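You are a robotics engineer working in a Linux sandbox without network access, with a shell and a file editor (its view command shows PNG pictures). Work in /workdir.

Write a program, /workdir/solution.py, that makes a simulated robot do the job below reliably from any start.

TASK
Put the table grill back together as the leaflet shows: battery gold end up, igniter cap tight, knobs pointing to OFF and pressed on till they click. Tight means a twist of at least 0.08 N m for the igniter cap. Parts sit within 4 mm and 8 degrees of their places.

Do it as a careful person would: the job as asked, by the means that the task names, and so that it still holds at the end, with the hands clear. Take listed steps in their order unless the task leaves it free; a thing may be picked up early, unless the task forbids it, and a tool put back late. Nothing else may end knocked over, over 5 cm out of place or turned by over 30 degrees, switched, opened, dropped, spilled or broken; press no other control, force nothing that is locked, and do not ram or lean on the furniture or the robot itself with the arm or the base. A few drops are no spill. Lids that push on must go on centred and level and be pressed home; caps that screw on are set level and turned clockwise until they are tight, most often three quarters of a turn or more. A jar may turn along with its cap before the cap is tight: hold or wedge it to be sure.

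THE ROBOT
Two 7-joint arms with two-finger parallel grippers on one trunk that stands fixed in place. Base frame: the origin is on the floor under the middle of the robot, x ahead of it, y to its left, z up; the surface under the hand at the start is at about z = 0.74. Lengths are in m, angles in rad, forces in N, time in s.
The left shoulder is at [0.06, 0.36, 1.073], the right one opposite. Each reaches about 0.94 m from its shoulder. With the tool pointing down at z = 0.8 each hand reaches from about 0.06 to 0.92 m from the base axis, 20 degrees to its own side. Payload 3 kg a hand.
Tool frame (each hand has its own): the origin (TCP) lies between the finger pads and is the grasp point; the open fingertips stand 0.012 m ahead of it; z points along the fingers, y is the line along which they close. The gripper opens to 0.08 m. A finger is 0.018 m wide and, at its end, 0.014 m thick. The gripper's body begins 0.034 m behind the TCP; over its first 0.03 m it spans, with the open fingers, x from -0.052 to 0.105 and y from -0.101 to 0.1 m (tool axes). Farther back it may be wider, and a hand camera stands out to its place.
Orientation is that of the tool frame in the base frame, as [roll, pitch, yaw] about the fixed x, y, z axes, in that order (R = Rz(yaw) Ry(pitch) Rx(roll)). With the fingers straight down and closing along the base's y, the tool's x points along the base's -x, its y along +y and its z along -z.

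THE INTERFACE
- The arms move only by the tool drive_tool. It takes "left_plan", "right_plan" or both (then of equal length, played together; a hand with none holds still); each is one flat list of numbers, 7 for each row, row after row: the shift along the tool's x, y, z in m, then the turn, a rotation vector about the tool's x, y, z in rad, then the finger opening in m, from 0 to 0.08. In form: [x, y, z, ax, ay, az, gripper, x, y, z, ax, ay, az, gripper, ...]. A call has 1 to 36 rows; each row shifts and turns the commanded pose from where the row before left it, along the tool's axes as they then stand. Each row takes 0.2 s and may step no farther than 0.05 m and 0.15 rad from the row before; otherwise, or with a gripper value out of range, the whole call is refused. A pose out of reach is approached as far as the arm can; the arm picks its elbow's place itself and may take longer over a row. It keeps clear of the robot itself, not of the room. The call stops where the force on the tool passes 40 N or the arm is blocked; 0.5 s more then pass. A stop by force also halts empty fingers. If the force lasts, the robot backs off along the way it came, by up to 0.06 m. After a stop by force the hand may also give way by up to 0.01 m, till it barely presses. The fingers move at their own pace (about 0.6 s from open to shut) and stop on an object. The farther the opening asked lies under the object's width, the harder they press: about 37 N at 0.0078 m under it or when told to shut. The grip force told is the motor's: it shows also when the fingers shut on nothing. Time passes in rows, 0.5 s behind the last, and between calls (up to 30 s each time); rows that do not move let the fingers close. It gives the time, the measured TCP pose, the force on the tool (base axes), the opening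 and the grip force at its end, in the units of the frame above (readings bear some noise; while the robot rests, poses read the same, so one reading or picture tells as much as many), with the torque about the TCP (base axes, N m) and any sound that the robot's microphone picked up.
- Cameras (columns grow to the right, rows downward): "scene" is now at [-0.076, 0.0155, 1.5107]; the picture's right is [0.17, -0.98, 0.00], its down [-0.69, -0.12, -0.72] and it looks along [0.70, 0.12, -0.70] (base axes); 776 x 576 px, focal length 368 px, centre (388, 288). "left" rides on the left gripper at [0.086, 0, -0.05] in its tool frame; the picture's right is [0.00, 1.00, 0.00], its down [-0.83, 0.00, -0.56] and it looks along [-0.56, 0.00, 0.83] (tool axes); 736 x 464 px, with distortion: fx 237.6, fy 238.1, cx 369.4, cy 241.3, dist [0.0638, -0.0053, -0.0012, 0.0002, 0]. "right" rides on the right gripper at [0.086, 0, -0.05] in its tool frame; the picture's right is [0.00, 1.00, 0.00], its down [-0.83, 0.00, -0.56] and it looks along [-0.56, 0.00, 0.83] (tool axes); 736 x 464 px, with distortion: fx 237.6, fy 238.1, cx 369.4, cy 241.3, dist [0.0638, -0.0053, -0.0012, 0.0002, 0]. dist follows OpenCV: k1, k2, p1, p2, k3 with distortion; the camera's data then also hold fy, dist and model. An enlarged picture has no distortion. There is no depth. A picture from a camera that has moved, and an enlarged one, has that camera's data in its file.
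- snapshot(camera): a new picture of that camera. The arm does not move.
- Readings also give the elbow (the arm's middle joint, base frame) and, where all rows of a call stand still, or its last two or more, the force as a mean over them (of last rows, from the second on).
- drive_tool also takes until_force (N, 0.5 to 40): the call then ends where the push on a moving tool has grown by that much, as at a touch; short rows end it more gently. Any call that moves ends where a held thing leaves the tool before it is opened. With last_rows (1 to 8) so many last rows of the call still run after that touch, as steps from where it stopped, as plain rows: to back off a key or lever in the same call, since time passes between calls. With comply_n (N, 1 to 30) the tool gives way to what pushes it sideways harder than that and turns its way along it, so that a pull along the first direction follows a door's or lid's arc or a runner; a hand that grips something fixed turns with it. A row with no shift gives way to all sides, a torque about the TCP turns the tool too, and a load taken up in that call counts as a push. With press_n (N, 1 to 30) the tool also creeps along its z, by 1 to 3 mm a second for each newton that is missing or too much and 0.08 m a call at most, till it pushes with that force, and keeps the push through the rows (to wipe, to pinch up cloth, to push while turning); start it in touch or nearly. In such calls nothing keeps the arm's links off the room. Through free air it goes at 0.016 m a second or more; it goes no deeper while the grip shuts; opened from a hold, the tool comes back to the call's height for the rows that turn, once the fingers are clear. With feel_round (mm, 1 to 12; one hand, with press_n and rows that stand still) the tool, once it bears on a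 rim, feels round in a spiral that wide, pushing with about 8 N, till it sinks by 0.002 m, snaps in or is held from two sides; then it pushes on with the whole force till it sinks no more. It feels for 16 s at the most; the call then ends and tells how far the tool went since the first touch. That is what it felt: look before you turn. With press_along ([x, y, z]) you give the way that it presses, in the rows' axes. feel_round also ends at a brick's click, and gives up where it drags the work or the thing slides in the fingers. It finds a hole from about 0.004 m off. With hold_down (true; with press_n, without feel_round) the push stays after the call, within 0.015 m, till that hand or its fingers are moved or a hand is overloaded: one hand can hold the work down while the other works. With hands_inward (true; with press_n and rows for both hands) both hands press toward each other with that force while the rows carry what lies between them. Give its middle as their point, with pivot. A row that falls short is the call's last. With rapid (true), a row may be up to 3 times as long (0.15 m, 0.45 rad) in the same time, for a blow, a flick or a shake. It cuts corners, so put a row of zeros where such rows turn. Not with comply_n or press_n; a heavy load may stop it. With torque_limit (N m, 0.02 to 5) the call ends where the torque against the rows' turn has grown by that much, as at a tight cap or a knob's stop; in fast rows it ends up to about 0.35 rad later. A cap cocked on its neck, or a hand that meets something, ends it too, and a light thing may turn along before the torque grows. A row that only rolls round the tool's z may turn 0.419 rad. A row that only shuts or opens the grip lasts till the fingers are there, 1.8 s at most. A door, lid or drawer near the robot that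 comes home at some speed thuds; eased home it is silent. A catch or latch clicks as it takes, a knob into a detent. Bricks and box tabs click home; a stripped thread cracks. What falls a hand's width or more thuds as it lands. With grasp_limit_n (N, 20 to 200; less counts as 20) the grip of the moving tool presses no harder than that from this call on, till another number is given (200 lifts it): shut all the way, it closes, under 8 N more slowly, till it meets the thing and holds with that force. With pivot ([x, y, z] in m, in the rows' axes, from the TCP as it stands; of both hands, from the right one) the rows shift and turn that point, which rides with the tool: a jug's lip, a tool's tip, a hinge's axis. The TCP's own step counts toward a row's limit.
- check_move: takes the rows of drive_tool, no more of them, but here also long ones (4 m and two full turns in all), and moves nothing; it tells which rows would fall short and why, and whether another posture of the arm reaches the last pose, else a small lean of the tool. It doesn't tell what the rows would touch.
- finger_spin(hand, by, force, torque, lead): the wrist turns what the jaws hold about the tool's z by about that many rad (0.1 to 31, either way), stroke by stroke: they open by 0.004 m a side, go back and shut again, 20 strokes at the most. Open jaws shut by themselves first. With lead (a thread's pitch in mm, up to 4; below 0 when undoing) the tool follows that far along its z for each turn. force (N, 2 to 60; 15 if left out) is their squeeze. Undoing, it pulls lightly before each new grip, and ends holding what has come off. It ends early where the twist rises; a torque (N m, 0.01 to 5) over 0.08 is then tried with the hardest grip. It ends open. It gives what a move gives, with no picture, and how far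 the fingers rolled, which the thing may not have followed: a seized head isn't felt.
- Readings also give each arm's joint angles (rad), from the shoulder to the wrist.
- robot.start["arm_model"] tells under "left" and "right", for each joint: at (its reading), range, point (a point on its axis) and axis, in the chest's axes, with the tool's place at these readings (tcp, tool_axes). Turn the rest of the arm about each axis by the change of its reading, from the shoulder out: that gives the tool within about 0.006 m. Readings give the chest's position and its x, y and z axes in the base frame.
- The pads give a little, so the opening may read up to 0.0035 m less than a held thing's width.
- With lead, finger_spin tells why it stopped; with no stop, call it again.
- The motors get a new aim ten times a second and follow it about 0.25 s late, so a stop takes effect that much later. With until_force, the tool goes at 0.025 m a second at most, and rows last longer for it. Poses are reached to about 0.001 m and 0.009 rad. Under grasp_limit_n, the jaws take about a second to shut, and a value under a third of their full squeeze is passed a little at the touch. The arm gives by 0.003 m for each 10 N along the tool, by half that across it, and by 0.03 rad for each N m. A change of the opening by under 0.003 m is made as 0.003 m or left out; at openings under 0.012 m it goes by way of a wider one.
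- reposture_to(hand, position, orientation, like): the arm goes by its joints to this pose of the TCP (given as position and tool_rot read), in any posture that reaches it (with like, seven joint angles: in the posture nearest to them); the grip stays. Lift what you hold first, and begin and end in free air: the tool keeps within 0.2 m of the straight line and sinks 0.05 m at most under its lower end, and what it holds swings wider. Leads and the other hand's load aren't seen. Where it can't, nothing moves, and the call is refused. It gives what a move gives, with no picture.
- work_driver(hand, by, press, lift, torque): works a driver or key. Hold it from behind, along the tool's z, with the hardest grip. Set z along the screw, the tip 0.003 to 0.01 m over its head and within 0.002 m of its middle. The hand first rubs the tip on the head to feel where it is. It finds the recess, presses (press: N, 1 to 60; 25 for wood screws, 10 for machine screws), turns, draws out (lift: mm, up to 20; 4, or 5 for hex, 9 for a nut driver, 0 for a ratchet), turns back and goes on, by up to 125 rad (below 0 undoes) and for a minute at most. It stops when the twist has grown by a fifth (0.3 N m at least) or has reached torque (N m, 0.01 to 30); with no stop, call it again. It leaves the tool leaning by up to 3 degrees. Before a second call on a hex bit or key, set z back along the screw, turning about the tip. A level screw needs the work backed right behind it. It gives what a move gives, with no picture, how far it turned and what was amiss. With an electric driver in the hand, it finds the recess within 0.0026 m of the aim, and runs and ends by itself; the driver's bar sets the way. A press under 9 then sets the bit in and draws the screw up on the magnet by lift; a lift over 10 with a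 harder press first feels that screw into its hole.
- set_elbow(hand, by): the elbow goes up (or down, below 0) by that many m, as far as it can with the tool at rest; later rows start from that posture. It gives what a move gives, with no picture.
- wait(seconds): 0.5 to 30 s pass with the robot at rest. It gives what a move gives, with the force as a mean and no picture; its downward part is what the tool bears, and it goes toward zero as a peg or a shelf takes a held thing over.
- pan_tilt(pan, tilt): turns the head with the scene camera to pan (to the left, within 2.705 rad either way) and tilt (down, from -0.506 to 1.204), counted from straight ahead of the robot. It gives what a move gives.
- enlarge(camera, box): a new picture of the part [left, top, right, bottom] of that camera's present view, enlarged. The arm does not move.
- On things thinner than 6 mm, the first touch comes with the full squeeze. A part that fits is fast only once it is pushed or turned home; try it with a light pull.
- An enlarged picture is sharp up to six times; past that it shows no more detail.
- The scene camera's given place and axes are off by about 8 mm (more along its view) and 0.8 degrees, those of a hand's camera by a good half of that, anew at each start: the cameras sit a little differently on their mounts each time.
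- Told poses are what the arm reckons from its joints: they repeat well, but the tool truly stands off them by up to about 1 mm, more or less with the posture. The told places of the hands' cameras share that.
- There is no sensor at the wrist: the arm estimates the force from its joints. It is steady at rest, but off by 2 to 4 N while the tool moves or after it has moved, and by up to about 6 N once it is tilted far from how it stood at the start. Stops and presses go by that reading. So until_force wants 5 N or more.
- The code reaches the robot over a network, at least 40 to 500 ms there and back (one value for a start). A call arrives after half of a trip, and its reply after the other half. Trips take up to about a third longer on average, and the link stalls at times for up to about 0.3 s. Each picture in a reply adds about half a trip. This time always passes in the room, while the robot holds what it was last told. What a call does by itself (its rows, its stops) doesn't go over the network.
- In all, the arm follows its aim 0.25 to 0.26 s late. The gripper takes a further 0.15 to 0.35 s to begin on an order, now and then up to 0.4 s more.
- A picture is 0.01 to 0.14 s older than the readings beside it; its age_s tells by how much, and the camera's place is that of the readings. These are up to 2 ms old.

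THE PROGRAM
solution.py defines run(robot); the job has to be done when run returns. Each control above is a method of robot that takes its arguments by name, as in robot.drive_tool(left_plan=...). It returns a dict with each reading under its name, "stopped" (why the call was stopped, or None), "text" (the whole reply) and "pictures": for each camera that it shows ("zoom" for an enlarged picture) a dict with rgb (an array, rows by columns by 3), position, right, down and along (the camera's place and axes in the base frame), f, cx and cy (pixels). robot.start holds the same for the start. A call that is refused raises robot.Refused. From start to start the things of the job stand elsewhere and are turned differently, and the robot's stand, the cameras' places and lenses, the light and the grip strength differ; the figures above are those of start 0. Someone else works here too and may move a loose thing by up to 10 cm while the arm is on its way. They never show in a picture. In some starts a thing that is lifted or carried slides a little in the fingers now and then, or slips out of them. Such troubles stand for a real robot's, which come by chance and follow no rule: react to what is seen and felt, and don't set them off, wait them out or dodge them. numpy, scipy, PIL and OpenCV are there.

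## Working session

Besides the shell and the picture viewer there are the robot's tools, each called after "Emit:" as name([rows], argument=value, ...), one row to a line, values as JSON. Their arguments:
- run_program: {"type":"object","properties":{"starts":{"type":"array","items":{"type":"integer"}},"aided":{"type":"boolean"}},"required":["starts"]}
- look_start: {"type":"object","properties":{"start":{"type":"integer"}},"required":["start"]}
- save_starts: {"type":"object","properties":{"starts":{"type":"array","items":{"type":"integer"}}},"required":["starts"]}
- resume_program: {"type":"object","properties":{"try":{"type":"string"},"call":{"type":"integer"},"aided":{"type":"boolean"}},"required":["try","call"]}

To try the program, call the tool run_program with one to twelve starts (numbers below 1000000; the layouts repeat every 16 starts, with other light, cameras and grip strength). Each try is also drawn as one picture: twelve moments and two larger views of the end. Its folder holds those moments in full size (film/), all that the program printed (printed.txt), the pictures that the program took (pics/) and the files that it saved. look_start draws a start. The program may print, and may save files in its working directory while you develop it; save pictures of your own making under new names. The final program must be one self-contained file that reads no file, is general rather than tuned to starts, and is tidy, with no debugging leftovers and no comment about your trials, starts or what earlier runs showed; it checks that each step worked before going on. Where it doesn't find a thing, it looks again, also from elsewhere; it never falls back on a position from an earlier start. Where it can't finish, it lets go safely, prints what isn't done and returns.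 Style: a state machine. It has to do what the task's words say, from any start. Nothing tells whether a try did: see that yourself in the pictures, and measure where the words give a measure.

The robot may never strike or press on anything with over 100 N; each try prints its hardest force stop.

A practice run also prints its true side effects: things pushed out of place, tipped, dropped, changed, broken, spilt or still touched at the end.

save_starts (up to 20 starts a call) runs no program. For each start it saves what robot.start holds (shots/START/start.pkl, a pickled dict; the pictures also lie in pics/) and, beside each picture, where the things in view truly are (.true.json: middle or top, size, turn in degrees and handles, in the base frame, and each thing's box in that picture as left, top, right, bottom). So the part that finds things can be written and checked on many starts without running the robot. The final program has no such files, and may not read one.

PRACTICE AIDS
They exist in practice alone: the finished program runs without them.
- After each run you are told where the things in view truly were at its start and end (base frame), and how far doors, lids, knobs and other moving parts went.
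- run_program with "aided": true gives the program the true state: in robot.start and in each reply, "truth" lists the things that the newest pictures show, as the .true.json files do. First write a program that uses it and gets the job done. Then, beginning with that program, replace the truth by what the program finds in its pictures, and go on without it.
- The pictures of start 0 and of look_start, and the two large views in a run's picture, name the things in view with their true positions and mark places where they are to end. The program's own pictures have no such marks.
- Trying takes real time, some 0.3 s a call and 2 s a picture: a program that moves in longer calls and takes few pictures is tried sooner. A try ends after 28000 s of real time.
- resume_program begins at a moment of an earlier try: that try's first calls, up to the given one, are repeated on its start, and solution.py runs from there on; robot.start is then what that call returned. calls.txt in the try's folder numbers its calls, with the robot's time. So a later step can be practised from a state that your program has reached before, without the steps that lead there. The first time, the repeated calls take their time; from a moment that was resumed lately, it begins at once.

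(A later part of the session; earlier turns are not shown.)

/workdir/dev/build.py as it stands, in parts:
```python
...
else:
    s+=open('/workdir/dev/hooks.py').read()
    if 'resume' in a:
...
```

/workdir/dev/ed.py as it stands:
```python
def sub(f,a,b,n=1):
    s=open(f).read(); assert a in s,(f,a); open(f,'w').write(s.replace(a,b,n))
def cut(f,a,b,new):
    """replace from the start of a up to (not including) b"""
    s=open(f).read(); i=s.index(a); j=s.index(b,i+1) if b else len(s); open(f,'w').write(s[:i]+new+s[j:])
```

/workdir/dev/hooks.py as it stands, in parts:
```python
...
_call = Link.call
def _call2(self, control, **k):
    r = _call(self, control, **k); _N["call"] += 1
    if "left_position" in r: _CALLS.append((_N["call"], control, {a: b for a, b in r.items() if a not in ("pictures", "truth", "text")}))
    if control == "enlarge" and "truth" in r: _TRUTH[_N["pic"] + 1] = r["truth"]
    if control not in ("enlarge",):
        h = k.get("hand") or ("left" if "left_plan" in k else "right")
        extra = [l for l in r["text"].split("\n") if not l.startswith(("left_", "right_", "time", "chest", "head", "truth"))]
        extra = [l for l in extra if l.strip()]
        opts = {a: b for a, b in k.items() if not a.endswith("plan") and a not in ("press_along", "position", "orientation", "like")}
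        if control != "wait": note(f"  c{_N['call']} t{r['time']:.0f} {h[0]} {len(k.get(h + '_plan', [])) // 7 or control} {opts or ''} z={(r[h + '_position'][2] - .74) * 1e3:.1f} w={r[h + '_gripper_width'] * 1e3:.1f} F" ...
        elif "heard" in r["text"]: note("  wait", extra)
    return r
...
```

Emit:
run_program(starts=[40,41,42,43,44,45,46,47,48,49,50,51])

```text
start 40: the program ran to its end; ended at 1267 s after 595 calls; force stops 0; side effects: none; picture: runs/018_start40/film.png
truly, at the start (base frame, m): table grill middle [0.726, 0.081, 0.788], turned -88.0 degrees; grease cup middle [0.834, -0.205, 0.751], turned -95.0 degrees; burner tube middle [0.638, 0.439, 0.75], turned -92.0 degrees; briquette tray middle [0.855, 0.452, 0.746], turned -97.0 degrees; cooking grate middle [0.636, 0.332, 0.757], turned -89.0 degrees; ceramic briquette middle [0.602, -0.096, 0.752], turned -95.0 degrees; ceramic briquette middle [0.683, -0.085, 0.752], turned -76.0 degrees; ceramic briquette middle [0.768, -0.073, 0.752], turned -93.0 degrees; ceramic briquette middle [0.853, -0.075, 0.752], turned -105.0 degrees; burner tube middle [0.671, 0.511, 0.75], turned -99.0 degrees; briquette tray middle [0.862, 0.568, 0.746], turned -104.0 degrees; cooking grate middle [0.85, 0.331, 0.757], turned -99.0 degrees; ceramic briquette middle [0.596, -0.158, 0.752], turned -101.0 degrees; ceramic briquette middle [0.655, -0.165, 0.752], turned -72.0 degrees; ceramic briquette middle [0.758, -0.141, 0.752], turned -78.0 degrees; ceramic briquette middle [0.835, -0.141, 0.752], turned -79.0 degrees
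truly, at the end (base frame, m): table grill middle [0.726, 0.081, 0.788], turned -88.0 degrees; grease cup middle [0.763, 0.082, 0.779], turned -88.0 degrees; burner tube middle [0.761, 0.139, 0.781], turned -88.0 degrees; briquette tray middle [0.761, 0.139, 0.801], turned -88.0 degrees; cooking grate middle [0.765, 0.025, 0.845], turned -88.0 degrees; ceramic briquette middle [0.745, 0.024, 0.811], turned -87.0 degrees; ceramic briquette middle [0.702, 0.137, 0.811], turned -88.0 degrees; ceramic briquette middle [0.741, 0.138, 0.811], turned 93.0 degrees; ceramic briquette middle [0.779, 0.14, 0.811], turned 92.0 degrees; burner tube middle [0.766, 0.026, 0.781], turned -88.0 degrees; briquette tray middle [0.765, 0.025, 0.801], turned -88.0 degrees; cooking grate middle [0.761, 0.14, 0.845], turned 93.0 degrees; ceramic briquette middle [0.817, 0.142, 0.811], turned -88.0 degrees; ceramic briquette middle [0.822, 0.027, 0.811], turned -87.0 degrees; ceramic briquette middle [0.707, 0.023, 0.811], turned 92.0 degrees; ceramic briquette middle [0.784, 0.026, 0.811], turned -88.0 degrees
grasp: the burner is not between the fingers
The grill is put together.

start 41: the program ran to its end; ended at 1434 s after 706 calls; force stops 0; side effects: none; picture: runs/018_start41/film.png
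truly, at the start (base frame, m): table grill middle [0.705, 0.201, 0.788], turned -87.0 degrees; grease cup middle [0.849, -0.147, 0.751], turned -93.0 degrees; burner tube middle [0.612, 0.508, 0.75], turned -79.0 degrees; briquette tray middle [0.794, 0.528, 0.746], turned -84.0 degrees; cooking grate middle [0.636, 0.413, 0.757], turned -83.0 degrees; ceramic briquette middle [0.622, 0.026, 0.752], turned -101.0 degrees; ceramic briquette middle [0.682, 0.011, 0.752], turned -75.0 degrees; ceramic briquette middle [0.763, 0.008, 0.752], turned -107.0 degrees; ceramic briquette middle [0.854, 0.026, 0.752], turned -111.0 degrees; burner tube middle [0.616, 0.559, 0.75], turned -85.0 degrees; briquette tray middle [0.706, 0.65, 0.746], turned -106.0 degrees; cooking grate middle [0.828, 0.42, 0.757], turned -82.0 degrees; ceramic briquette middle [0.621, -0.043, 0.752], turned -93.0 degrees; ceramic briquette middle [0.707, -0.08, 0.752], turned -79.0 degrees; ceramic briquette middle [0.763, -0.056, 0.752], turned -78.0 degrees; ceramic briquette middle [0.862, -0.053, 0.752], turned -94.0 degrees
truly, at the end (base frame, m): table grill middle [0.705, 0.201, 0.788], turned -87.0 degrees; grease cup middle [0.743, 0.203, 0.779], turned 94.0 degrees; burner tube middle [0.74, 0.26, 0.781], turned -86.0 degrees; briquette tray middle [0.74, 0.261, 0.801], turned -86.0 degrees; cooking grate middle [0.741, 0.261, 0.845], turned 94.0 degrees; ceramic briquette middle [0.764, 0.15, 0.811], turned 94.0 degrees; ceramic briquette middle [0.721, 0.259, 0.811], turned -86.0 degrees; ceramic briquette middle [0.797, 0.264, 0.811], turned -86.0 degrees; ceramic briquette middle [0.76, 0.262, 0.811], turned -87.0 degrees; burner tube middle [0.746, 0.147, 0.781], turned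 -87.0 degrees; briquette tray middle [0.745, 0.148, 0.801], turned -87.0 degrees; cooking grate middle [0.746, 0.146, 0.845], turned -87.0 degrees; ceramic briquette middle [0.687, 0.145, 0.811], turned 94.0 degrees; ceramic briquette middle [0.804, 0.152, 0.811], turned -86.0 degrees; ceramic briquette middle [0.682, 0.256, 0.811], turned 94.0 degrees; ceramic briquette middle [0.725, 0.147, 0.811], turned -87.0 degrees
The briquette is not in its seat yet.
The grate is not in its seat yet.
The grill is put together.

start 42: the program did not end by itself; ended at 6447 s after 698 calls; force stops 0; side effects: none; picture: runs/018_start42/film.png
truly, at the start (base frame, m): table grill middle [0.74, 0.19, 0.788], turned -89.0 degrees; grease cup middle [0.821, -0.154, 0.751], turned -98.0 degrees; burner tube middle [0.58, 0.506, 0.75], turned -89.0 degrees; briquette tray middle [0.791, 0.555, 0.746], turned -86.0 degrees; cooking grate middle [0.625, 0.388, 0.757], turned -83.0 degrees; ceramic briquette middle [0.587, 0.011, 0.752], turned -107.0 degrees; ceramic briquette middle [0.662, -0.007, 0.752], turned -55.0 degrees; ceramic briquette middle [0.753, 0.01, 0.752], turned -103.0 degrees; ceramic briquette middle [0.866, 0.025, 0.752], turned -77.0 degrees; burner tube middle [0.577, 0.578, 0.75], turned -76.0 degrees; briquette tray middle [0.668, 0.689, 0.746], turned -104.0 degrees; cooking grate middle [0.838, 0.435, 0.757], turned -71.0 degrees; ceramic briquette middle [0.603, -0.073, 0.752], turned -95.0 degrees; ceramic briquette middle [0.66, -0.079, 0.752], turned -90.0 degrees; ceramic briquette middle [0.751, -0.077, 0.752], turned -76.0 degrees; ceramic briquette middle [0.817, -0.065, 0.752], turned -74.0 degrees
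truly, at the end (base frame, m): table grill middle [0.74, 0.19, 0.788], turned -89.0 degrees; grease cup middle [0.384, 0.392, 0.011], turned 80.0 degrees; burner tube middle [0.58, 0.506, 0.75], turned -89.0 degrees; briquette tray middle [0.791, 0.555, 0.746], turned -86.0 degrees; cooking grate middle [0.625, 0.388, 0.757], turned -83.0 degrees; ceramic briquette middle [0.587, 0.011, 0.752], turned -107.0 degrees; ceramic briquette middle [0.662, -0.007, 0.752], turned -55.0 degrees; ceramic briquette middle [0.753, 0.01, 0.752], turned -103.0 degrees; ceramic briquette middle [0.866, 0.025, 0.752], turned -77.0 degrees; burner tube middle [0.577, 0.578, 0.75], turned -76.0 degrees; briquette tray middle [0.668, 0.689, 0.746], turned -104.0 degrees; cooking grate middle [0.838, 0.435, 0.757], turned -71.0 degrees; ceramic briquette middle [0.603, -0.073, 0.752], turned -95.0 degrees; ceramic briquette middle [0.66, -0.079, 0.752], turned -90.0 degrees; ceramic briquette middle [0.751, -0.077, 0.752], turned -76.0 degrees; ceramic briquette middle [0.817, -0.065, 0.752], turned -74.0 degrees
check_spot: the grease cup is not where it was let go
choose: there is no way to move a grease cup
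choose: there is no way to move a grease cup
choose: there is no way to move a grease cup
choose: there is no way to move a grease cup
choose: there is no way to move a grease cup
choose: there is no way to move a grease cup
choose: there is no way to move a grease cup
choose: there is no way to move a grease cup
choose: there is no way to move a grease cup
choose: there is no way to move a grease cup

start 43: the program ran to its end; ended at 1373 s after 589 calls; force stops 0; side effects: none; picture: runs/018_start43/film.png
truly, at the start (base frame, m): table grill middle [0.75, 0.093, 0.788], turned -89.0 degrees; grease cup middle [0.772, -0.293, 0.751], turned -81.0 degrees; burner tube middle [0.688, 0.396, 0.75], turned -93.0 degrees; briquette tray middle [0.867, 0.413, 0.746], turned -91.0 degrees; cooking grate middle [0.672, 0.304, 0.757], turned -87.0 degrees; ceramic briquette middle [0.624, -0.072, 0.752], turned -80.0 degrees; ceramic briquette middle [0.681, -0.087, 0.752], turned -84.0 degrees; ceramic briquette middle [0.749, -0.083, 0.752], turned -104.0 degrees; ceramic briquette middle [0.844, -0.137, 0.752], turned -79.0 degrees; burner tube middle [0.68, 0.458, 0.75], turned -102.0 degrees; briquette tray middle [0.91, 0.515, 0.746], turned -117.0 degrees; cooking grate middle [0.894, 0.297, 0.757], turned -87.0 degrees; ceramic briquette middle [0.589, -0.138, 0.752], turned -56.0 degrees; ceramic briquette middle [0.657, -0.155, 0.752], turned -88.0 degrees; ceramic briquette middle [0.745, -0.154, 0.752], turned -121.0 degrees; ceramic briquette middle [0.835, -0.201, 0.752], turned -104.0 degrees
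truly, at the end (base frame, m): table grill middle [0.75, 0.093, 0.788], turned -89.0 degrees; grease cup middle [0.789, 0.094, 0.779], turned -89.0 degrees; burner tube middle [0.786, 0.151, 0.781], turned -89.0 degrees; briquette tray middle [0.789, 0.036, 0.801], turned -89.0 degrees; cooking grate middle [0.788, 0.036, 0.845], turned -90.0 degrees; ceramic briquette middle [0.843, 0.152, 0.811], turned -89.0 degrees; ceramic briquette middle [0.729, 0.148, 0.811], turned -89.0 degrees; ceramic briquette middle [0.73, 0.036, 0.811], turned -89.0 degrees; ceramic briquette middle [0.766, 0.15, 0.811], turned 92.0 degrees; burner tube middle [0.788, 0.036, 0.781], turned -89.0 degrees; briquette tray middle [0.786, 0.15, 0.801], turned -89.0 degrees; cooking grate middle [0.788, 0.15, 0.845], turned 91.0 degrees; ceramic briquette middle [0.847, 0.037, 0.811], turned -90.0 degrees; ceramic briquette middle [0.807, 0.036, 0.811], turned -89.0 degrees; ceramic briquette middle [0.769, 0.035, 0.811], turned 90.0 degrees; ceramic briquette middle [0.805, 0.15, 0.811], turned -89.0 degrees
The grease cup is not in its seat yet.
The grill is put together.

start 44: the program ran to its end; ended at 860 s after 515 calls; force stops 0; side effects: none; picture: runs/018_start44/film.png
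truly, at the start (base frame, m): table grill middle [0.759, 0.132, 0.788], turned -102.0 degrees; grease cup middle [0.886, -0.22, 0.751], turned -87.0 degrees; burner tube middle [0.673, 0.441, 0.75], turned -88.0 degrees; briquette tray middle [0.848, 0.481, 0.746], turned -92.0 degrees; cooking grate middle [0.636, 0.343, 0.757], turned -88.0 degrees; ceramic briquette middle [0.632, -0.069, 0.752], turned -96.0 degrees; ceramic briquette middle [0.691, -0.055, 0.752], turned -82.0 degrees; ceramic briquette middle [0.761, -0.054, 0.752], turned -73.0 degrees; ceramic briquette middle [0.825, -0.059, 0.752], turned -71.0 degrees; burner tube middle [0.633, 0.484, 0.75], turned -82.0 degrees; briquette tray middle [0.767, 0.612, 0.746], turned -79.0 degrees; cooking grate middle [0.823, 0.359, 0.757], turned -80.0 degrees; ceramic briquette middle [0.622, -0.138, 0.752], turned -86.0 degrees; ceramic briquette middle [0.702, -0.133, 0.752], turned -51.0 degrees; ceramic briquette middle [0.76, -0.113, 0.752], turned -88.0 degrees; ceramic briquette middle [0.904, -0.085, 0.752], turned -115.0 degrees
truly, at the end (base frame, m): table grill middle [0.856, 0.108, 0.788], turned -101.0 degrees; grease cup middle [0.892, 0.101, 0.779], turned -101.0 degrees; burner tube middle [0.881, 0.045, 0.781], turned -101.0 degrees; briquette tray middle [0.882, 0.044, 0.801], turned -101.0 degrees; cooking grate middle [0.636, 0.343, 0.757], turned -88.0 degrees; ceramic briquette middle [0.825, 0.055, 0.811], turned -102.0 degrees; ceramic briquette middle [0.922, 0.152, 0.811], turned -101.0 degrees; ceramic briquette middle [0.761, -0.054, 0.752], turned -73.0 degrees; ceramic briquette middle [0.825, -0.059, 0.752], turned -71.0 degrees; burner tube middle [0.903, 0.157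, 0.781], turned -101.0 degrees; briquette tray middle [0.903, 0.155, 0.801], turned -101.0 degrees; cooking grate middle [0.823, 0.359, 0.757], turned -80.0 degrees; ceramic briquette middle [0.862, 0.047, 0.811], turned -102.0 degrees; ceramic briquette middle [0.845, 0.166, 0.811], turned 79.0 degrees; ceramic briquette middle [0.884, 0.159, 0.811], turned -101.0 degrees; ceramic briquette middle [0.904, -0.085, 0.752], turned -115.0 degrees
carry: the grease cup has slipped in the fingers
carry: the grease cup has slipped in the fingers
carry: the grease cup has slipped in the fingers
choose: there is no way to move a briquette
choose: there is no way to move a briquette
choose: there is no way to move a briquette
choose: there is no way to move a briquette
choose: there is no way to move a briquette
choose: there is no way to move a briquette
choose: there is no way to move a briquette
choose: there is no way to move a briquette
choose: there is no way to move a briquette
choose: there is no way to move a briquette
choose: there is no way to move a briquette
choose: there is no way to move a briquette
choose: there is no way to move a briquette
choose: there is no way to move a briquette
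choose: there is no way to move a briquette
choose: there is no way to move a briquette
choose: there is no way to move a briquette
choose: there is no way to move a briquette
choose: there is no way to move a briquette
choose: there is no way to move a briquette
choose: there is no way to move a briquette
choose: there is no way to move a briquette
Not fitted: briquette, briquette, briquette, grate, grate, battery, igniter cap, knob, knob.

start 45: the program ran to its end; ended at 1140 s after 533 calls; force stops 0; side effects: none; picture: runs/018_start45/film.png
truly, at the start (base frame, m): table grill middle [0.784, 0.116, 0.788], turned -72.0 degrees; grease cup middle [0.937, -0.235, 0.751], turned -107.0 degrees; burner tube middle [0.658, 0.438, 0.75], turned -77.0 degrees; briquette tray middle [0.849, 0.468, 0.746], turned -86.0 degrees; cooking grate middle [0.668, 0.328, 0.757], turned -85.0 degrees; ceramic briquette middle [0.638, -0.074, 0.752], turned -80.0 degrees; ceramic briquette middle [0.709, -0.09, 0.752], turned -91.0 degrees; ceramic briquette middle [0.795, -0.077, 0.752], turned -82.0 degrees; ceramic briquette middle [0.894, -0.076, 0.752], turned -58.0 degrees; burner tube middle [0.674, 0.493, 0.75], turned -86.0 degrees; briquette tray middle [0.837, 0.584, 0.746], turned -108.0 degrees; cooking grate middle [0.851, 0.35, 0.757], turned -95.0 degrees; ceramic briquette middle [0.633, -0.158, 0.752], turned -85.0 degrees; ceramic briquette middle [0.729, -0.149, 0.752], turned -87.0 degrees; ceramic briquette middle [0.802, -0.146, 0.752], turned -78.0 degrees; ceramic briquette middle [0.886, -0.163, 0.752], turned -70.0 degrees
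truly, at the end (base frame, m): table grill middle [0.783, 0.116, 0.788], turned -72.0 degrees; grease cup middle [0.82, 0.128, 0.779], turned -72.0 degrees; burner tube middle [0.802, 0.181, 0.781], turned -72.0 degrees; briquette tray middle [0.801, 0.182, 0.801], turned -72.0 degrees; cooking grate middle [0.837, 0.073, 0.845], turned -72.0 degrees; ceramic briquette middle [0.855, 0.079, 0.811], turned -72.0 degrees; ceramic briquette middle [0.855, 0.199, 0.811], turned -72.0 degrees; ceramic briquette middle [0.746, 0.164, 0.811], turned -72.0 degrees; ceramic briquette middle [0.783, 0.176, 0.811], turned 108.0 degrees; burner tube middle [0.837, 0.073, 0.781], turned -72.0 degrees; briquette tray middle [0.837, 0.073, 0.801], turned -72.0 degrees; cooking grate middle [0.802, 0.182, 0.845], turned 108.0 degrees; ceramic briquette middle [0.891, 0.091, 0.811], turned -73.0 degrees; ceramic briquette middle [0.821, 0.188, 0.811], turned -72.0 degrees; ceramic briquette middle [0.782, 0.055, 0.811], turned -72.0 degrees; ceramic briquette middle [0.818, 0.067, 0.811], turned -72.0 degrees
The grill is put together.

start 46: the program ran to its end; ended at 999 s after 470 calls; force stops 0; side effects: none; picture: runs/018_start46/film.png
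truly, at the start (base frame, m): table grill middle [0.726, 0.216, 0.788], turned -84.0 degrees; grease cup middle [0.821, -0.128, 0.751], turned -89.0 degrees; burner tube middle [0.63, 0.493, 0.75], turned -81.0 degrees; briquette tray middle [0.809, 0.565, 0.746], turned -89.0 degrees; cooking grate middle [0.613, 0.397, 0.757], turned -82.0 degrees; ceramic briquette middle [0.628, 0.044, 0.752], turned -124.0 degrees; ceramic briquette middle [0.698, 0.021, 0.752], turned -68.0 degrees; ceramic briquette middle [0.762, 0.065, 0.752], turned -79.0 degrees; ceramic briquette middle [0.888, 0.07, 0.752], turned -96.0 degrees; burner tube middle [0.599, 0.543, 0.75], turned -87.0 degrees; briquette tray middle [0.734, 0.68, 0.746], turned -90.0 degrees; cooking grate middle [0.853, 0.442, 0.757], turned -68.0 degrees; ceramic briquette middle [0.626, -0.075, 0.752], turned -85.0 degrees; ceramic briquette middle [0.69, -0.041, 0.752], turned -85.0 degrees; ceramic briquette middle [0.835, 0.043, 0.752], turned -85.0 degrees; ceramic briquette middle [0.865, -0.049, 0.752], turned -60.0 degrees
truly, at the end (base frame, m): table grill middle [0.726, 0.216, 0.788], turned -84.0 degrees; grease cup middle [0.764, 0.22, 0.779], turned 96.0 degrees; burner tube middle [0.758, 0.276, 0.781], turned -84.0 degrees; briquette tray middle [0.809, 0.565, 0.746], turned -89.0 degrees; cooking grate middle [0.613, 0.397, 0.757], turned -82.0 degrees; ceramic briquette middle [0.628, 0.044, 0.752], turned -124.0 degrees; ceramic briquette middle [0.698, 0.021, 0.752], turned -68.0 degrees; ceramic briquette middle [0.762, 0.065, 0.752], turned -79.0 degrees; ceramic briquette middle [0.888, 0.07, 0.752], turned -96.0 degrees; burner tube middle [0.648, 0.427, 0.757], turned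 144.0 degrees; briquette tray middle [0.734, 0.68, 0.746], turned -90.0 degrees; cooking grate middle [0.853, 0.442, 0.757], turned -68.0 degrees; ceramic briquette middle [0.626, -0.075, 0.752], turned -85.0 degrees; ceramic briquette middle [0.69, -0.041, 0.752], turned -85.0 degrees; ceramic briquette middle [0.835, 0.043, 0.752], turned -85.0 degrees; ceramic briquette middle [0.865, -0.049, 0.752], turned -60.0 degrees
carry: the burner has not arrived
approach: the burner is no longer where it was
approach: the burner is no longer where it was
approach: the burner is no longer where it was
approach: the burner is no longer where it was
approach: the burner is no longer where it was
approach: the burner is no longer where it was
approach: the burner is no longer where it was
approach: the burner is no longer where it was
approach: the burner is no longer where it was
approach: the burner is no longer where it was
approach: the burner is no longer where it was
approach: the burner is no longer where it was
approach: the burner is no longer where it was
approach: the burner is no longer where it was
approach: the burner is no longer where it was
approach: the burner is no longer where it was
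approach: the burner is no longer where it was
approach: the burner is no longer where it was
approach: the burner is no longer where it was
approach: the burner is no longer where it was
approach: the burner is no longer where it was
approach: the burner is no longer where it was
approach: the burner is no longer where it was
approach: the burner is no longer where it was
Not fitted: burner, tray, tray, briquette, briquette, briquette, briquette, briquette, briquette, briquette, briquette, grate, grate, battery, igniter cap, knob, knob.

start 47: the program ran to its end; ended at 1346 s after 569 calls; force stops 0; side effects: none; picture: runs/018_start47/film.png
truly, at the start (base frame, m): table grill middle [0.709, 0.092, 0.788], turned -89.0 degrees; grease cup middle [0.807, -0.272, 0.751], turned -84.0 degrees; burner tube middle [0.701, 0.417, 0.75], turned -109.0 degrees; briquette tray middle [0.88, 0.418, 0.746], turned -85.0 degrees; cooking grate middle [0.675, 0.308, 0.757], turned -86.0 degrees; ceramic briquette middle [0.595, -0.099, 0.752], turned -92.0 degrees; ceramic briquette middle [0.679, -0.078, 0.752], turned -70.0 degrees; ceramic briquette middle [0.751, -0.092, 0.752], turned -106.0 degrees; ceramic briquette middle [0.873, -0.085, 0.752], turned -57.0 degrees; burner tube middle [0.685, 0.487, 0.75], turned -85.0 degrees; briquette tray middle [0.824, 0.565, 0.746], turned -104.0 degrees; cooking grate middle [0.87, 0.29, 0.757], turned -87.0 degrees; ceramic briquette middle [0.623, -0.162, 0.752], turned -93.0 degrees; ceramic briquette middle [0.687, -0.168, 0.752], turned -83.0 degrees; ceramic briquette middle [0.752, -0.175, 0.752], turned -116.0 degrees; ceramic briquette middle [0.819, -0.152, 0.752], turned -113.0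 degrees
truly, at the end (base frame, m): table grill middle [0.709, 0.092, 0.788], turned -89.0 degrees; grease cup middle [0.746, 0.092, 0.779], turned -89.0 degrees; burner tube middle [0.747, 0.036, 0.781], turned -89.0 degrees; briquette tray middle [0.746, 0.149, 0.801], turned -89.0 degrees; cooking grate middle [0.746, 0.149, 0.845], turned 91.0 degrees; ceramic briquette middle [0.688, 0.148, 0.811], turned -89.0 degrees; ceramic briquette middle [0.725, 0.149, 0.811], turned -89.0 degrees; ceramic briquette middle [0.727, 0.036, 0.811], turned -89.0 degrees; ceramic briquette middle [0.764, 0.15, 0.811], turned -89.0 degrees; burner tube middle [0.746, 0.149, 0.781], turned -89.0 degrees; briquette tray middle [0.747, 0.036, 0.801], turned -89.0 degrees; cooking grate middle [0.748, 0.035, 0.845], turned -89.0 degrees; ceramic briquette middle [0.803, 0.149, 0.811], turned 91.0 degrees; ceramic briquette middle [0.804, 0.038, 0.811], turned -89.0 degrees; ceramic briquette middle [0.766, 0.036, 0.811], turned -88.0 degrees; ceramic briquette middle [0.69, 0.035, 0.811], turned 92.0 degrees
grasp: the tray has not come along
grasp: something is in the way beside the tray
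The grill is put together.

start 48: the program ran to its end; ended at 2829 s after 1658 calls; force stops 0; side effects: none; picture: runs/018_start48/film.png
truly, at the start (base frame, m): table grill middle [0.749, 0.182, 0.788], turned -85.0 degrees; grease cup middle [0.914, -0.156, 0.751], turned -71.0 degrees; burner tube middle [0.611, 0.482, 0.75], turned -87.0 degrees; briquette tray middle [0.814, 0.496, 0.746], turned -74.0 degrees; cooking grate middle [0.627, 0.375, 0.757], turned -95.0 degrees; ceramic briquette middle [0.601, -0.051, 0.752], turned -91.0 degrees; ceramic briquette middle [0.576, 0.077, 0.752], turned -79.0 degrees; ceramic briquette middle [0.738, 0.001, 0.752], turned -84.0 degrees; ceramic briquette middle [0.812, -0.026, 0.752], turned -52.0 degrees; burner tube middle [0.627, 0.536, 0.75], turned -86.0 degrees; briquette tray middle [0.73, 0.622, 0.746], turned -64.0 degrees; cooking grate middle [0.857, 0.379, 0.757], turned -85.0 degrees; ceramic briquette middle [0.671, -0.016, 0.752], turned -91.0 degrees; ceramic briquette middle [0.682, -0.113, 0.752], turned -83.0 degrees; ceramic briquette middle [0.751, -0.09, 0.752], turned -76.0 degrees; ceramic briquette middle [0.809, -0.123, 0.752], turned -91.0 degrees
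truly, at the end (base frame, m): table grill middle [0.749, 0.182, 0.788], turned -85.0 degrees; grease cup middle [0.787, 0.186, 0.779], turned 95.0 degrees; burner tube middle [0.783, 0.242, 0.781], turned -85.0 degrees; briquette tray middle [0.781, 0.242, 0.801], turned -85.0 degrees; cooking grate middle [0.791, 0.128, 0.845], turned -85.0 degrees; ceramic briquette middle [0.85, 0.133, 0.811], turned -86.0 degrees; ceramic briquette middle [0.81, 0.131, 0.811], turned -85.0 degrees; ceramic briquette middle [0.8, 0.243, 0.811], turned -86.0 degrees; ceramic briquette middle [0.773, 0.127, 0.811], turned -85.0 degrees; burner tube middle [0.791, 0.129, 0.781], turned -85.0 degrees; briquette tray middle [0.792, 0.128, 0.801], turned -85.0 degrees; cooking grate middle [0.781, 0.242, 0.845], turned 95.0 degrees; ceramic briquette middle [0.763, 0.239, 0.811], turned -85.0 degrees; ceramic briquette middle [0.735, 0.124, 0.811], turned 95.0 degrees; ceramic briquette middle [0.838, 0.248, 0.811], turned -85.0 degrees; ceramic briquette middle [0.723, 0.237, 0.811], turned 95.0 degrees
set_cap_on: the cap does not go onto its neck
set_cap_on: the cap does not go onto its neck
set_cap_on: the cap does not go onto its neck
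set_cap_on: the cap does not go onto its neck
set_cap_on: the cap does not go onto its neck
set_cap_on: the cap does not go onto its neck
set_cap_on: the cap does not go onto its neck
set_cap_on: the cap does not go onto its neck
set_cap_on: the cap does not go onto its neck
set_cap_on: the cap does not go onto its neck
set_cap_on: the cap does not go onto its neck
set_cap_on: the cap does not go onto its neck
set_cap_on: the cap does not go onto its neck
set_cap_on: the cap does not go onto its neck
set_cap_on: the cap does not go onto its neck
set_cap_on: the cap does not go onto its neck
set_cap_on: the cap does not go onto its neck
set_cap_on: the cap does not go onto its neck
set_cap_on: the cap does not go onto its neck
set_cap_on: the cap does not go onto its neck
set_cap_on: the cap does not go onto its neck
set_cap_on: the cap does not go onto its neck
set_cap_on: the cap does not go onto its neck
set_cap_on: the cap does not go onto its neck
set_cap_on: the cap does not go onto its neck
Not fitted: igniter cap, knob, knob.

start 49: the program ran to its end; ended at 1354 s after 584 calls; force stops 0; side effects: none; picture: runs/018_start49/film.png
truly, at the start (base frame, m): table grill middle [0.738, 0.197, 0.788], turned -93.0 degrees; grease cup middle [0.814, -0.166, 0.751], turned -83.0 degrees; burner tube middle [0.598, 0.492, 0.75], turned -87.0 degrees; briquette tray middle [0.828, 0.533, 0.746], turned -78.0 degrees; cooking grate middle [0.61, 0.404, 0.757], turned -81.0 degrees; ceramic briquette middle [0.592, -0.024, 0.752], turned -98.0 degrees; ceramic briquette middle [0.683, -0.018, 0.752], turned -96.0 degrees; ceramic briquette middle [0.749, 0.003, 0.752], turned -81.0 degrees; ceramic briquette middle [0.807, 0.028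, 0.752], turned -59.0 degrees; burner tube middle [0.684, 0.605, 0.75], turned -100.0 degrees; briquette tray middle [0.861, 0.638, 0.746], turned -80.0 degrees; cooking grate middle [0.824, 0.416, 0.757], turned -82.0 degrees; ceramic briquette middle [0.599, -0.094, 0.752], turned -65.0 degrees; ceramic briquette middle [0.655, -0.092, 0.752], turned -82.0 degrees; ceramic briquette middle [0.716, -0.08, 0.752], turned -108.0 degrees; ceramic briquette middle [0.85, -0.081, 0.752], turned -66.0 degrees
truly, at the end (base frame, m): table grill middle [0.738, 0.197, 0.788], turned -93.0 degrees; grease cup middle [0.775, 0.194, 0.779], turned -93.0 degrees; burner tube middle [0.778, 0.252, 0.781], turned -93.0 degrees; briquette tray middle [0.772, 0.138, 0.801], turned -92.0 degrees; cooking grate middle [0.773, 0.137, 0.845], turned -93.0 degrees; ceramic briquette middle [0.834, 0.248, 0.811], turned -93.0 degrees; ceramic briquette middle [0.753, 0.139, 0.811], turned -93.0 degrees; ceramic briquette middle [0.757, 0.253, 0.811], turned -93.0 degrees; ceramic briquette middle [0.796, 0.25, 0.811], turned 87.0 degrees; burner tube middle [0.772, 0.139, 0.781], turned -93.0 degrees; briquette tray middle [0.777, 0.251, 0.801], turned -93.0 degrees; cooking grate middle [0.779, 0.251, 0.845], turned 88.0 degrees; ceramic briquette middle [0.714, 0.14, 0.811], turned 87.0 degrees; ceramic briquette middle [0.79, 0.138, 0.811], turned -92.0 degrees; ceramic briquette middle [0.829, 0.136, 0.811], turned -93.0 degrees; ceramic briquette middle [0.719, 0.254, 0.811], turned 87.0 degrees
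grasp: the grease cup is not between the fingers
The grill is put together.

start 50: the program ran to its end; ended at 1058 s after 440 calls; force stops 0; side effects: none; picture: runs/018_start50/film.png
truly, at the start (base frame, m): table grill middle [0.766, 0.048, 0.788], turned -109.0 degrees; grease cup middle [0.854, -0.342, 0.751], turned -87.0 degrees; burner tube middle [0.738, 0.383, 0.75], turned -101.0 degrees; briquette tray middle [0.922, 0.371, 0.746], turned -93.0 degrees; cooking grate middle [0.707, 0.293, 0.757], turned -95.0 degrees; ceramic briquette middle [0.598, -0.117, 0.752], turned -95.0 degrees; ceramic briquette middle [0.699, -0.134, 0.752], turned -101.0 degrees; ceramic briquette middle [0.778, -0.151, 0.752], turned -91.0 degrees; ceramic briquette middle [0.829, -0.161, 0.752], turned -98.0 degrees; burner tube middle [0.739, 0.444, 0.75], turned -92.0 degrees; briquette tray middle [0.814, 0.537, 0.746], turned -66.0 degrees; cooking grate middle [0.93, 0.252, 0.757], turned -92.0 degrees; ceramic briquette middle [0.624, -0.192, 0.752], turned -76.0 degrees; ceramic briquette middle [0.692, -0.223, 0.752], turned -98.0 degrees; ceramic briquette middle [0.762, -0.207, 0.752], turned -94.0 degrees; ceramic briquette middle [0.862, -0.242, 0.752], turned -60.0 degrees
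truly, at the end (base frame, m): table grill middle [0.766, 0.052, 0.788], turned -107.0 degrees; grease cup middle [0.803, 0.04, 0.779], turned -107.0 degrees; burner tube middle [0.785, -0.013, 0.781], turned -107.0 degrees; briquette tray middle [0.922, 0.371, 0.746], turned -93.0 degrees; cooking grate middle [0.691, 0.431, 0.757], turned -135.0 degrees; ceramic briquette middle [0.598, -0.117, 0.752], turned -95.0 degrees; ceramic briquette middle [0.699, -0.134, 0.752], turned -101.0 degrees; ceramic briquette middle [0.778, -0.151, 0.752], turned -91.0 degrees; ceramic briquette middle [0.829, -0.161, 0.752], turned -98.0 degrees; burner tube middle [0.734, 0.2, 0.75], turned 170.0 degrees; briquette tray middle [0.814, 0.537, 0.746], turned -66.0 degrees; cooking grate middle [0.93, 0.252, 0.757], turned -92.0 degrees; ceramic briquette middle [0.624, -0.192, 0.752], turned -76.0 degrees; ceramic briquette middle [0.692, -0.223, 0.752], turned -98.0 degrees; ceramic briquette middle [0.762, -0.207, 0.752], turned -94.0 degrees; ceramic briquette middle [0.862, -0.242, 0.752], turned -60.0 degrees
carry: the grease cup has slipped in the fingers
aim: the grease cup cannot be put in as it is held now
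carry: the grease cup has slipped in the fingers
The grease cup is not in its seat yet.
carry: the grease cup has slipped in the fingers
carry: the burner has slipped in the fingers
carry: the burner has not arrived
choose: there is no way to move a burner
choose: there is no way to move a burner
approach: the burner is no longer where it was
choose: there is no way to move a burner
choose: there is no way to move a burner
choose: there is no way to move a burner
choose: there is no way to move a burner
choose: there is no way to move a burner
choose: there is no way to move a burner
choose: there is no way to move a burner
choose: there is no way to move a burner
choose: there is no way to move a burner
choose: there is no way to move a burner
choose: there is no way to move a burner
choose: there is no way to move a burner
choose: there is no way to move a burner
choose: there is no way to move a burner
choose: there is no way to move a burner
choose: there is no way to move a burner
Not fitted: burner, tray, tray, briquette, briquette, briquette, briquette, briquette, briquette, briquette, briquette, grate, grate, battery, igniter cap, knob, knob.

start 51: the program ran to its end; ended at 1392 s after 615 calls; force stops 0; side effects: none; picture: runs/018_start51/film.png
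truly, at the start (base frame, m): table grill middle [0.743, 0.15, 0.788], turned -82.0 degrees; grease cup middle [0.897, -0.217, 0.751], turned -91.0 degrees; burner tube middle [0.645, 0.463, 0.75], turned -87.0 degrees; briquette tray middle [0.822, 0.481, 0.746], turned -86.0 degrees; cooking grate middle [0.635, 0.37, 0.757], turned -92.0 degrees; ceramic briquette middle [0.593, -0.034, 0.752], turned -98.0 degrees; ceramic briquette middle [0.693, -0.04, 0.752], turned -82.0 degrees; ceramic briquette middle [0.752, -0.032, 0.752], turned -60.0 degrees; ceramic briquette middle [0.825, -0.022, 0.752], turned -100.0 degrees; burner tube middle [0.619, 0.518, 0.75], turned -89.0 degrees; briquette tray middle [0.715, 0.609, 0.746], turned -60.0 degrees; cooking grate middle [0.869, 0.372, 0.757], turned -88.0 degrees; ceramic briquette middle [0.623, -0.141, 0.752], turned -98.0 degrees; ceramic briquette middle [0.685, -0.142, 0.752], turned -95.0 degrees; ceramic briquette middle [0.748, -0.1, 0.752], turned -92.0 degrees; ceramic briquette middle [0.829, -0.104, 0.752], turned -96.0 degrees
truly, at the end (base frame, m): table grill middle [0.743, 0.15, 0.788], turned -81.0 degrees; grease cup middle [0.781, 0.156, 0.779], turned -81.0 degrees; burner tube middle [0.773, 0.212, 0.781], turned -82.0 degrees; briquette tray middle [0.772, 0.211, 0.801], turned -81.0 degrees; cooking grate middle [0.789, 0.099, 0.845], turned -82.0 degrees; ceramic briquette middle [0.807, 0.102, 0.811], turned -81.0 degrees; ceramic briquette middle [0.752, 0.209, 0.811], turned -82.0 degrees; ceramic briquette middle [0.77, 0.097, 0.811], turned -81.0 degrees; ceramic briquette middle [0.791, 0.214, 0.811], turned 99.0 degrees; burner tube middle [0.789, 0.099, 0.781], turned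 -82.0 degrees; briquette tray middle [0.789, 0.1, 0.801], turned -81.0 degrees; cooking grate middle [0.773, 0.212, 0.845], turned 98.0 degrees; ceramic briquette middle [0.846, 0.108, 0.811], turned -82.0 degrees; ceramic briquette middle [0.829, 0.219, 0.811], turned 99.0 degrees; ceramic briquette middle [0.714, 0.202, 0.811], turned -81.0 degrees; ceramic briquette middle [0.732, 0.091, 0.811], turned -81.0 degrees
grasp: the briquette has not come along
grasp: the briquette is not between the fingers
carry: the briquette has not arrived
The grill is put together.
```

```bash
cd /workdir; tail -5 runs/018_start42/printed.txt; tail -3 runs/018_start42/calls.txt | cut -c1-200; grep -E "MOVE|TROUBLE|missing" runs/018_start42/log.txt | cut -c1-200 | head -12; grep -E "MOVE|cpu" runs/018_start42/log.txt | grep -oE "cpu [0-9]+" | sort | uniq -c | sort -k3 -n | tail -4; ls runs/018_start42; tail -3 runs/018_start42/log.txt | cut -c1-200
```

```text
choose: there is no way to move a grease cup
choose: there is no way to move a grease cup
choose: there is no way to move a grease cup
choose: there is no way to move a grease cup
choose: there is no way to move a grease cup
696 6445.1 s drive_tool
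697 6446.4 s wait
698 6446.6 s enlarge
  missing ['briquette'] [('leaflet', 0.41, 0.99, 0.61, [0.92, 0.109, 0.74, 0]), ('briquette', 0.7, 1.09, 0.81, [1.183, -0.163, 0.74, 0]), ('briquette', 0.66, 1.0, 0.79, [1.19, -0.248, 0.74, 0]), ('bri
  missing ['briquette'] [('briquette +x', 0.88, 0.82, 0.57, [0.538, -0.069, 0.74, 0], '+x:0.82/0.57 +y:0.78/0.49 -z:0.75/0.50'), ('briquette +y', 0.86, 0.85, 0.78, [0.538, -0.165, 0.772, 40], '+y:0.85
  missing ['briquette'] [] cpu 159
  missing ['briquette'] [] cpu 61
  missing ['briquette'] [] cpu 134
  missing ['briquette'] [('briquette +x', 0.8, 0.87, 0.64, [0.48, 0.368, 0.746, 37], '+x:0.87/0.64 te:0.75/0.54 -z:0.73/0.61'), ('briquette +x', 0.77, 0.88, 0.64, [0.481, 0.367, 0.747, 35], '+x:0.88/0
  missing ['briquette'] [('briquette -z', 0.65, 0.88, 0.8, [0.468, 0.494, 0.743, 29], '-z:0.88/0.80 +y:0.85/0.74 +x:0.80/0.72')] cpu 167
  missing ['briquette'] [] cpu 12
  missing ['briquette'] [] cpu 138
  missing ['briquette'] [('briquette +x', 0.86, 1.01, 0.81, [0.553, -0.008, 0.754, 39], '+x:1.01/0.81 -z:0.81/0.47 +y:0.76/0.59'), ('briquette +x', 0.84, 0.84, 0.64, [0.553, -0.007, 0.754, 38], '+x:0.
  missing ['briquette'] [('briquette', 0.97, 1.23, 0.86, [0.867, 0.023, 0.74, 0], 'te:1.23/0.86 +x:1.14/0.78 -z:1.09/0.71'), ('briquette -z', 0.84, 0.98, 0.83, [0.515, 0.162, 0.748, 31], '-z:0.98/0.83
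  missing ['briquette'] [('briquette +x', 0.88, 0.83, 0.61, [0.813, 0.498, 0.741, 24], '+x:0.83/0.61 -z:0.81/0.48 -z:0.79/0.60'), ('briquette -z', 0.85, 0.87, 0.67, [0.817, 0.506, 0.749, 33], '-z:0.87
      1 cpu 230
      1 cpu 236
      1 cpu 239
      1 cpu 242
calls.txt
film
film.png
log.txt
pics
printed.txt
solution.py
SEARCH after call 695
  c696 t6445 r 16  z=170.0 w=47.6 F [-0.3 -0.6 -1.2] e1.19 j3=0.9  right joints allow a turn about the tool's z of: [4.363, -1.745]
     err [ 0.1 -0.2  0. ] [-4.  3.  0.]
```

View /workdir/runs/018_start42/film.png

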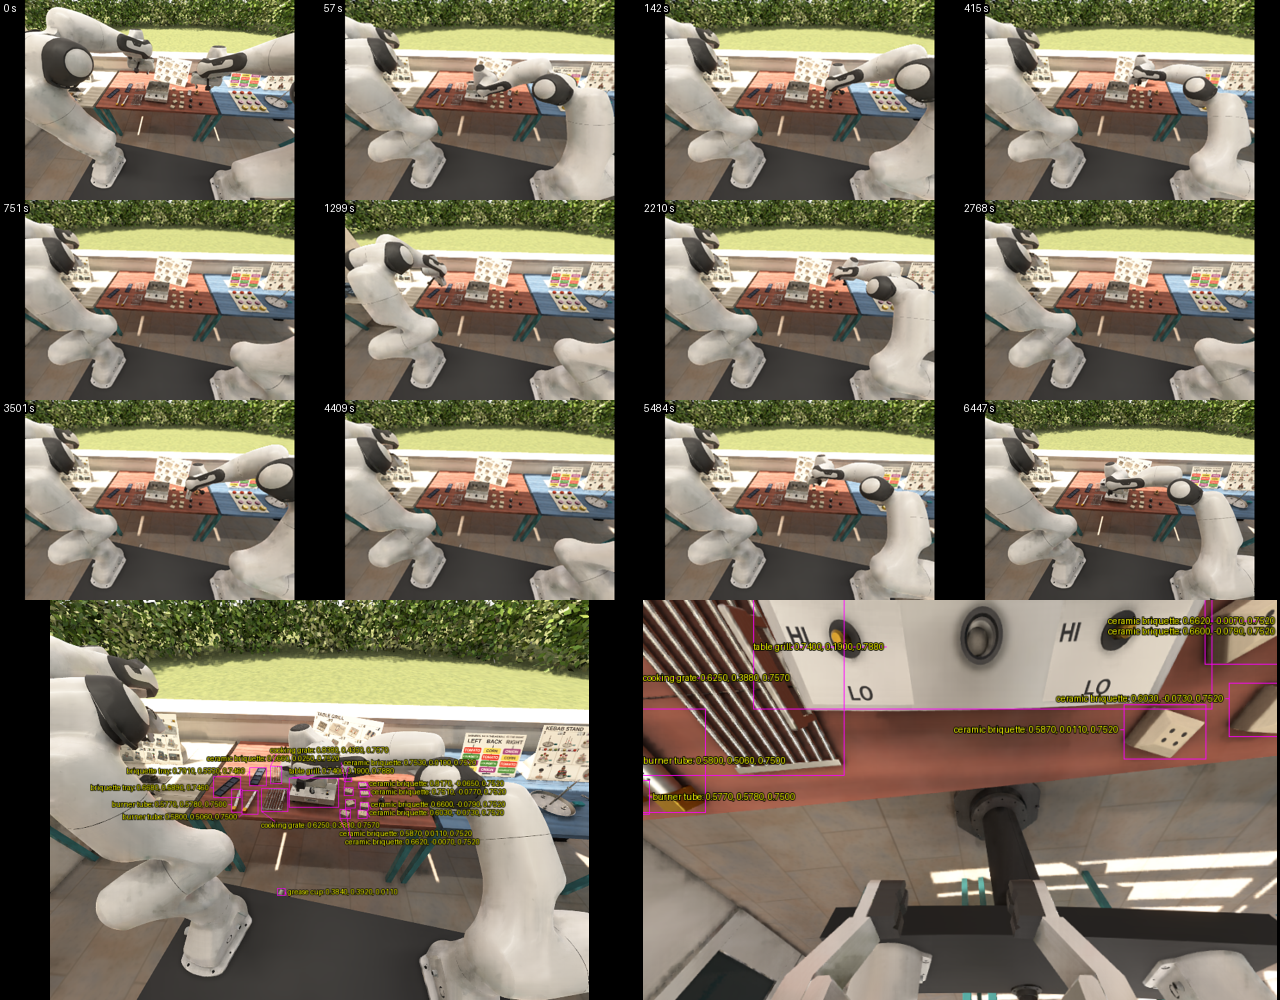

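```bash
cd /workdir; python3 - <<'E'
exec(open('/workdir/dev/ed.py').read())
sub('/workdir/dev/hooks.py','''def _call2(self, control, **k):
''','''_T0 = time.time()
def _call2(self, control, **k):
    if time.process_time() > 900 or _N["call"] > 1300 or time.time() - _T0 > 4000: raise RuntimeError(f"watchdog {time.process_time():.0f} {time.time() - _T0:.0f}")
''')
E
ls runs/018_start42/pics | head -20; ls shots | wc -l; ls shots | tr '\n' ' '; ls shots/1; cat dev/shapefit.py | head -50; cat dev/t_sur.py
```

```text
000_left.json
000_left.png
000_right.json
000_right.png
000_scene.json
000_scene.png
007_zoom.json
007_zoom.png
011_zoom.json
011_zoom.png
013_zoom.json
013_zoom.png
017_zoom.json
017_zoom.png
021_zoom.json
021_zoom.png
028_zoom.json
028_zoom.png
030_zoom.json
030_zoom.png
16
0 1 10 11 12 13 14 15 2 3 4 5 6 7 8 9 pics
start.pkl
import sys, glob, json, os
exec(open('/workdir/src/10_geometry.py').read()); exec(open('/workdir/src/30_vision.py').read())
np.set_printoptions(precision=3, suppress=True, linewidth=200)
def load(f,mount=np.eye(4)):
    j=json.load(open(f[:-4]+'.json')); j['rgb']=cv2.imread(f)[...,::-1].copy(); v=View(j,mount); v.name=f; return v
def overlay(v,shape,pose,blockers=(),gain=1.3,crop=True,im=None):
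    t=Trace(v,shape,pose,blockers,3000); 
    if im is None: im=np.clip(v.rgb[...,::-1]*gain,0,255).astype(np.uint8).copy()
    if len(t.index)<2: return im
    ok=t.hits(pose)
    for p,o in zip(t.pixels,ok): cv2.circle(im,(int(p[0]*16),int(p[1]*16)),18,(0,255,0) if o else (255,0,255),-1,cv2.LINE_AA,4)
    if crop:
        lo=np.maximum(t.pixels.min(0)-25,0).astype(int); hi=(t.pixels.max(0)+25).astype(int); im=im[lo[1]:hi[1],lo[0]:hi[0]]
    return im
def sheet(ims,out,cols=3,W=620,H=400,rot=True,names=None):
    a=[]
    for k,i in enumerate(ims):
        s=min(W/i.shape[1],H/i.shape[0]); i=cv2.resize(i,None,fx=s,fy=s,interpolation=cv2.INTER_AREA if s<1 else cv2.INTER_CUBIC)
        if rot: i=i[::-1,::-1]
        c=np.zeros((H,W,3),np.uint8); c[:min(H,i.shape[0]),:min(W,i.shape[1])]=i[:H,:W]; a.append(c)
        if names: cv2.putText(c,str(names[k]),(3,14),0,0.5,(0,255,255),1)
    while len(a)%cols: a.append(np.zeros((H,W,3),np.uint8))
    cv2.imwrite(out,np.vstack([np.hstack(a[i:i+cols]) for i in range(0,len(a),cols)]))
def refine(maker,params,free,obs,reaches=(2,1.5,1,.7,.5,.5),prior=3.0,viewplay=(.4e-3,1.5e-3),objplay=(5e-3,5e-3,1e-3,0,0,.1),verbose=True):
    """obs: list of [view, object number]; poses list is obs.poses. Fits the shape's numbers, object poses and a small play per view."""
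    views,nums,poses=obs['views'],obs['nums'],obs['poses']; blockers=obs.get('blockers',[()]*len(views))
    p0=np.array([params[k] for k in free],float); nP=len(free); nO=len(poses); nV=len(views)
    x=np.zeros(nP+6*nO+6*nV); sig=np.r_[np.full(nP,prior),np.tile(objplay,nO),np.tile([viewplay[0]]*3+[viewplay[1]]*3,nV)]+1e-9
    def par(x): return {**params,**dict(zip(free,p0+x[:nP]))}
    def pose(x,i):
        o=nP+6*nums[i]; v=nP+6*nO+6*i
        return poses[nums[i]]@nudge(x[o:o+6])@nudge(x[v:v+6])
    for reach in reaches:
        sh=maker(**par(x)); base=sh.points.copy(); d=[]
        for k in range(nP):
            y=x.copy(); y[k]+=.01; c=sh.corners; sh.corners=np.vstack([s.corners for s in maker(**par(y)).solids]); d.append((sh.samples()[0]-base)/.01); sh.corners=c
        x0=x.copy(); tr=[Trace(v,sh,pose(x,i),blockers[i],2500) for i,v in enumerate(views)]
        for i,t in enumerate(tr):
            if len(t.index)>5: t.match(pose(x,i),reach*1e-3)
        for it in range(4):
            A=np.diag(1/sig**2); b=x/sig**2
            for i,t in enumerate(tr):
                if len(t.index)<=5: continue
                def res(y):
                    t.points=base[t.index]+sum((y[k]-x0[k])*d[k][t.index] for k in range(nP)); return t.misses(pose(y,i))
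                cols=list(range(nP))+list(range(nP+6*nums[i],nP+6*nums[i]+6))+list(range(nP+6*nO+6*i,nP+6*nO+6*i+6))
                r=res(x); J=[]
                for c in cols:
                    y=x.copy(); e=.01 if c<nP else 1e-5; y[c]+=e; J.append((res(y)-r)/e)
                J=np.array(J); bl=np.maximum(reach*1e-3/4,.6/t.scale); w=t.weight/(1+(r/bl)**2)/(2*bl)**2
"""replays the first survey of runs"""
exec(open('/workdir/dev/rl.py').read())
import re
from multiprocessing import Pool
def one(d):
    R=Run(d[5:]); L=open(R.d+'/log.txt').read(); st=R.states[0]
    m=re.search(r'SURVEY after call.*?fit\d+ pic(\d+)',L,re.S); ref=[Thing(KINDS[n],p) for n,p in st['things']]
    b=Bench(); b.grill=ref[0]; b.things=[t for t in ref if t.kind in(GRILL,LEAFLET)]; LOG.clear()
    for n in range(int(m[1])+2,st['pic']+1): b.things+=spot(Chart(R.view(n,st['mounts']['scene'])),b.missing(),b.things,st['outline'])
    odd=[(t.kind.name,t.pose[:2,3].round(3).tolist()) for t in b.things if min([apart(l,r.pose)[0]+.03*apart(l,r.pose)[1] for r in ref if r.kind is t.kind for l in t.kind.likes(t.pose)],default=1)>.008]
    return d[5:].replace('_start',':')+' '+' '.join(map(str,[*[t.log[1:4] for t in b.things if t.kind is BATTERY],*['MISS '+k.name for k in b.missing()],*odd]))
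with Pool(2) as p: print(' | '.join(p.map(one,[d for g in sys.argv[1:] for d in sorted(glob.glob('runs/'+g))])))
```

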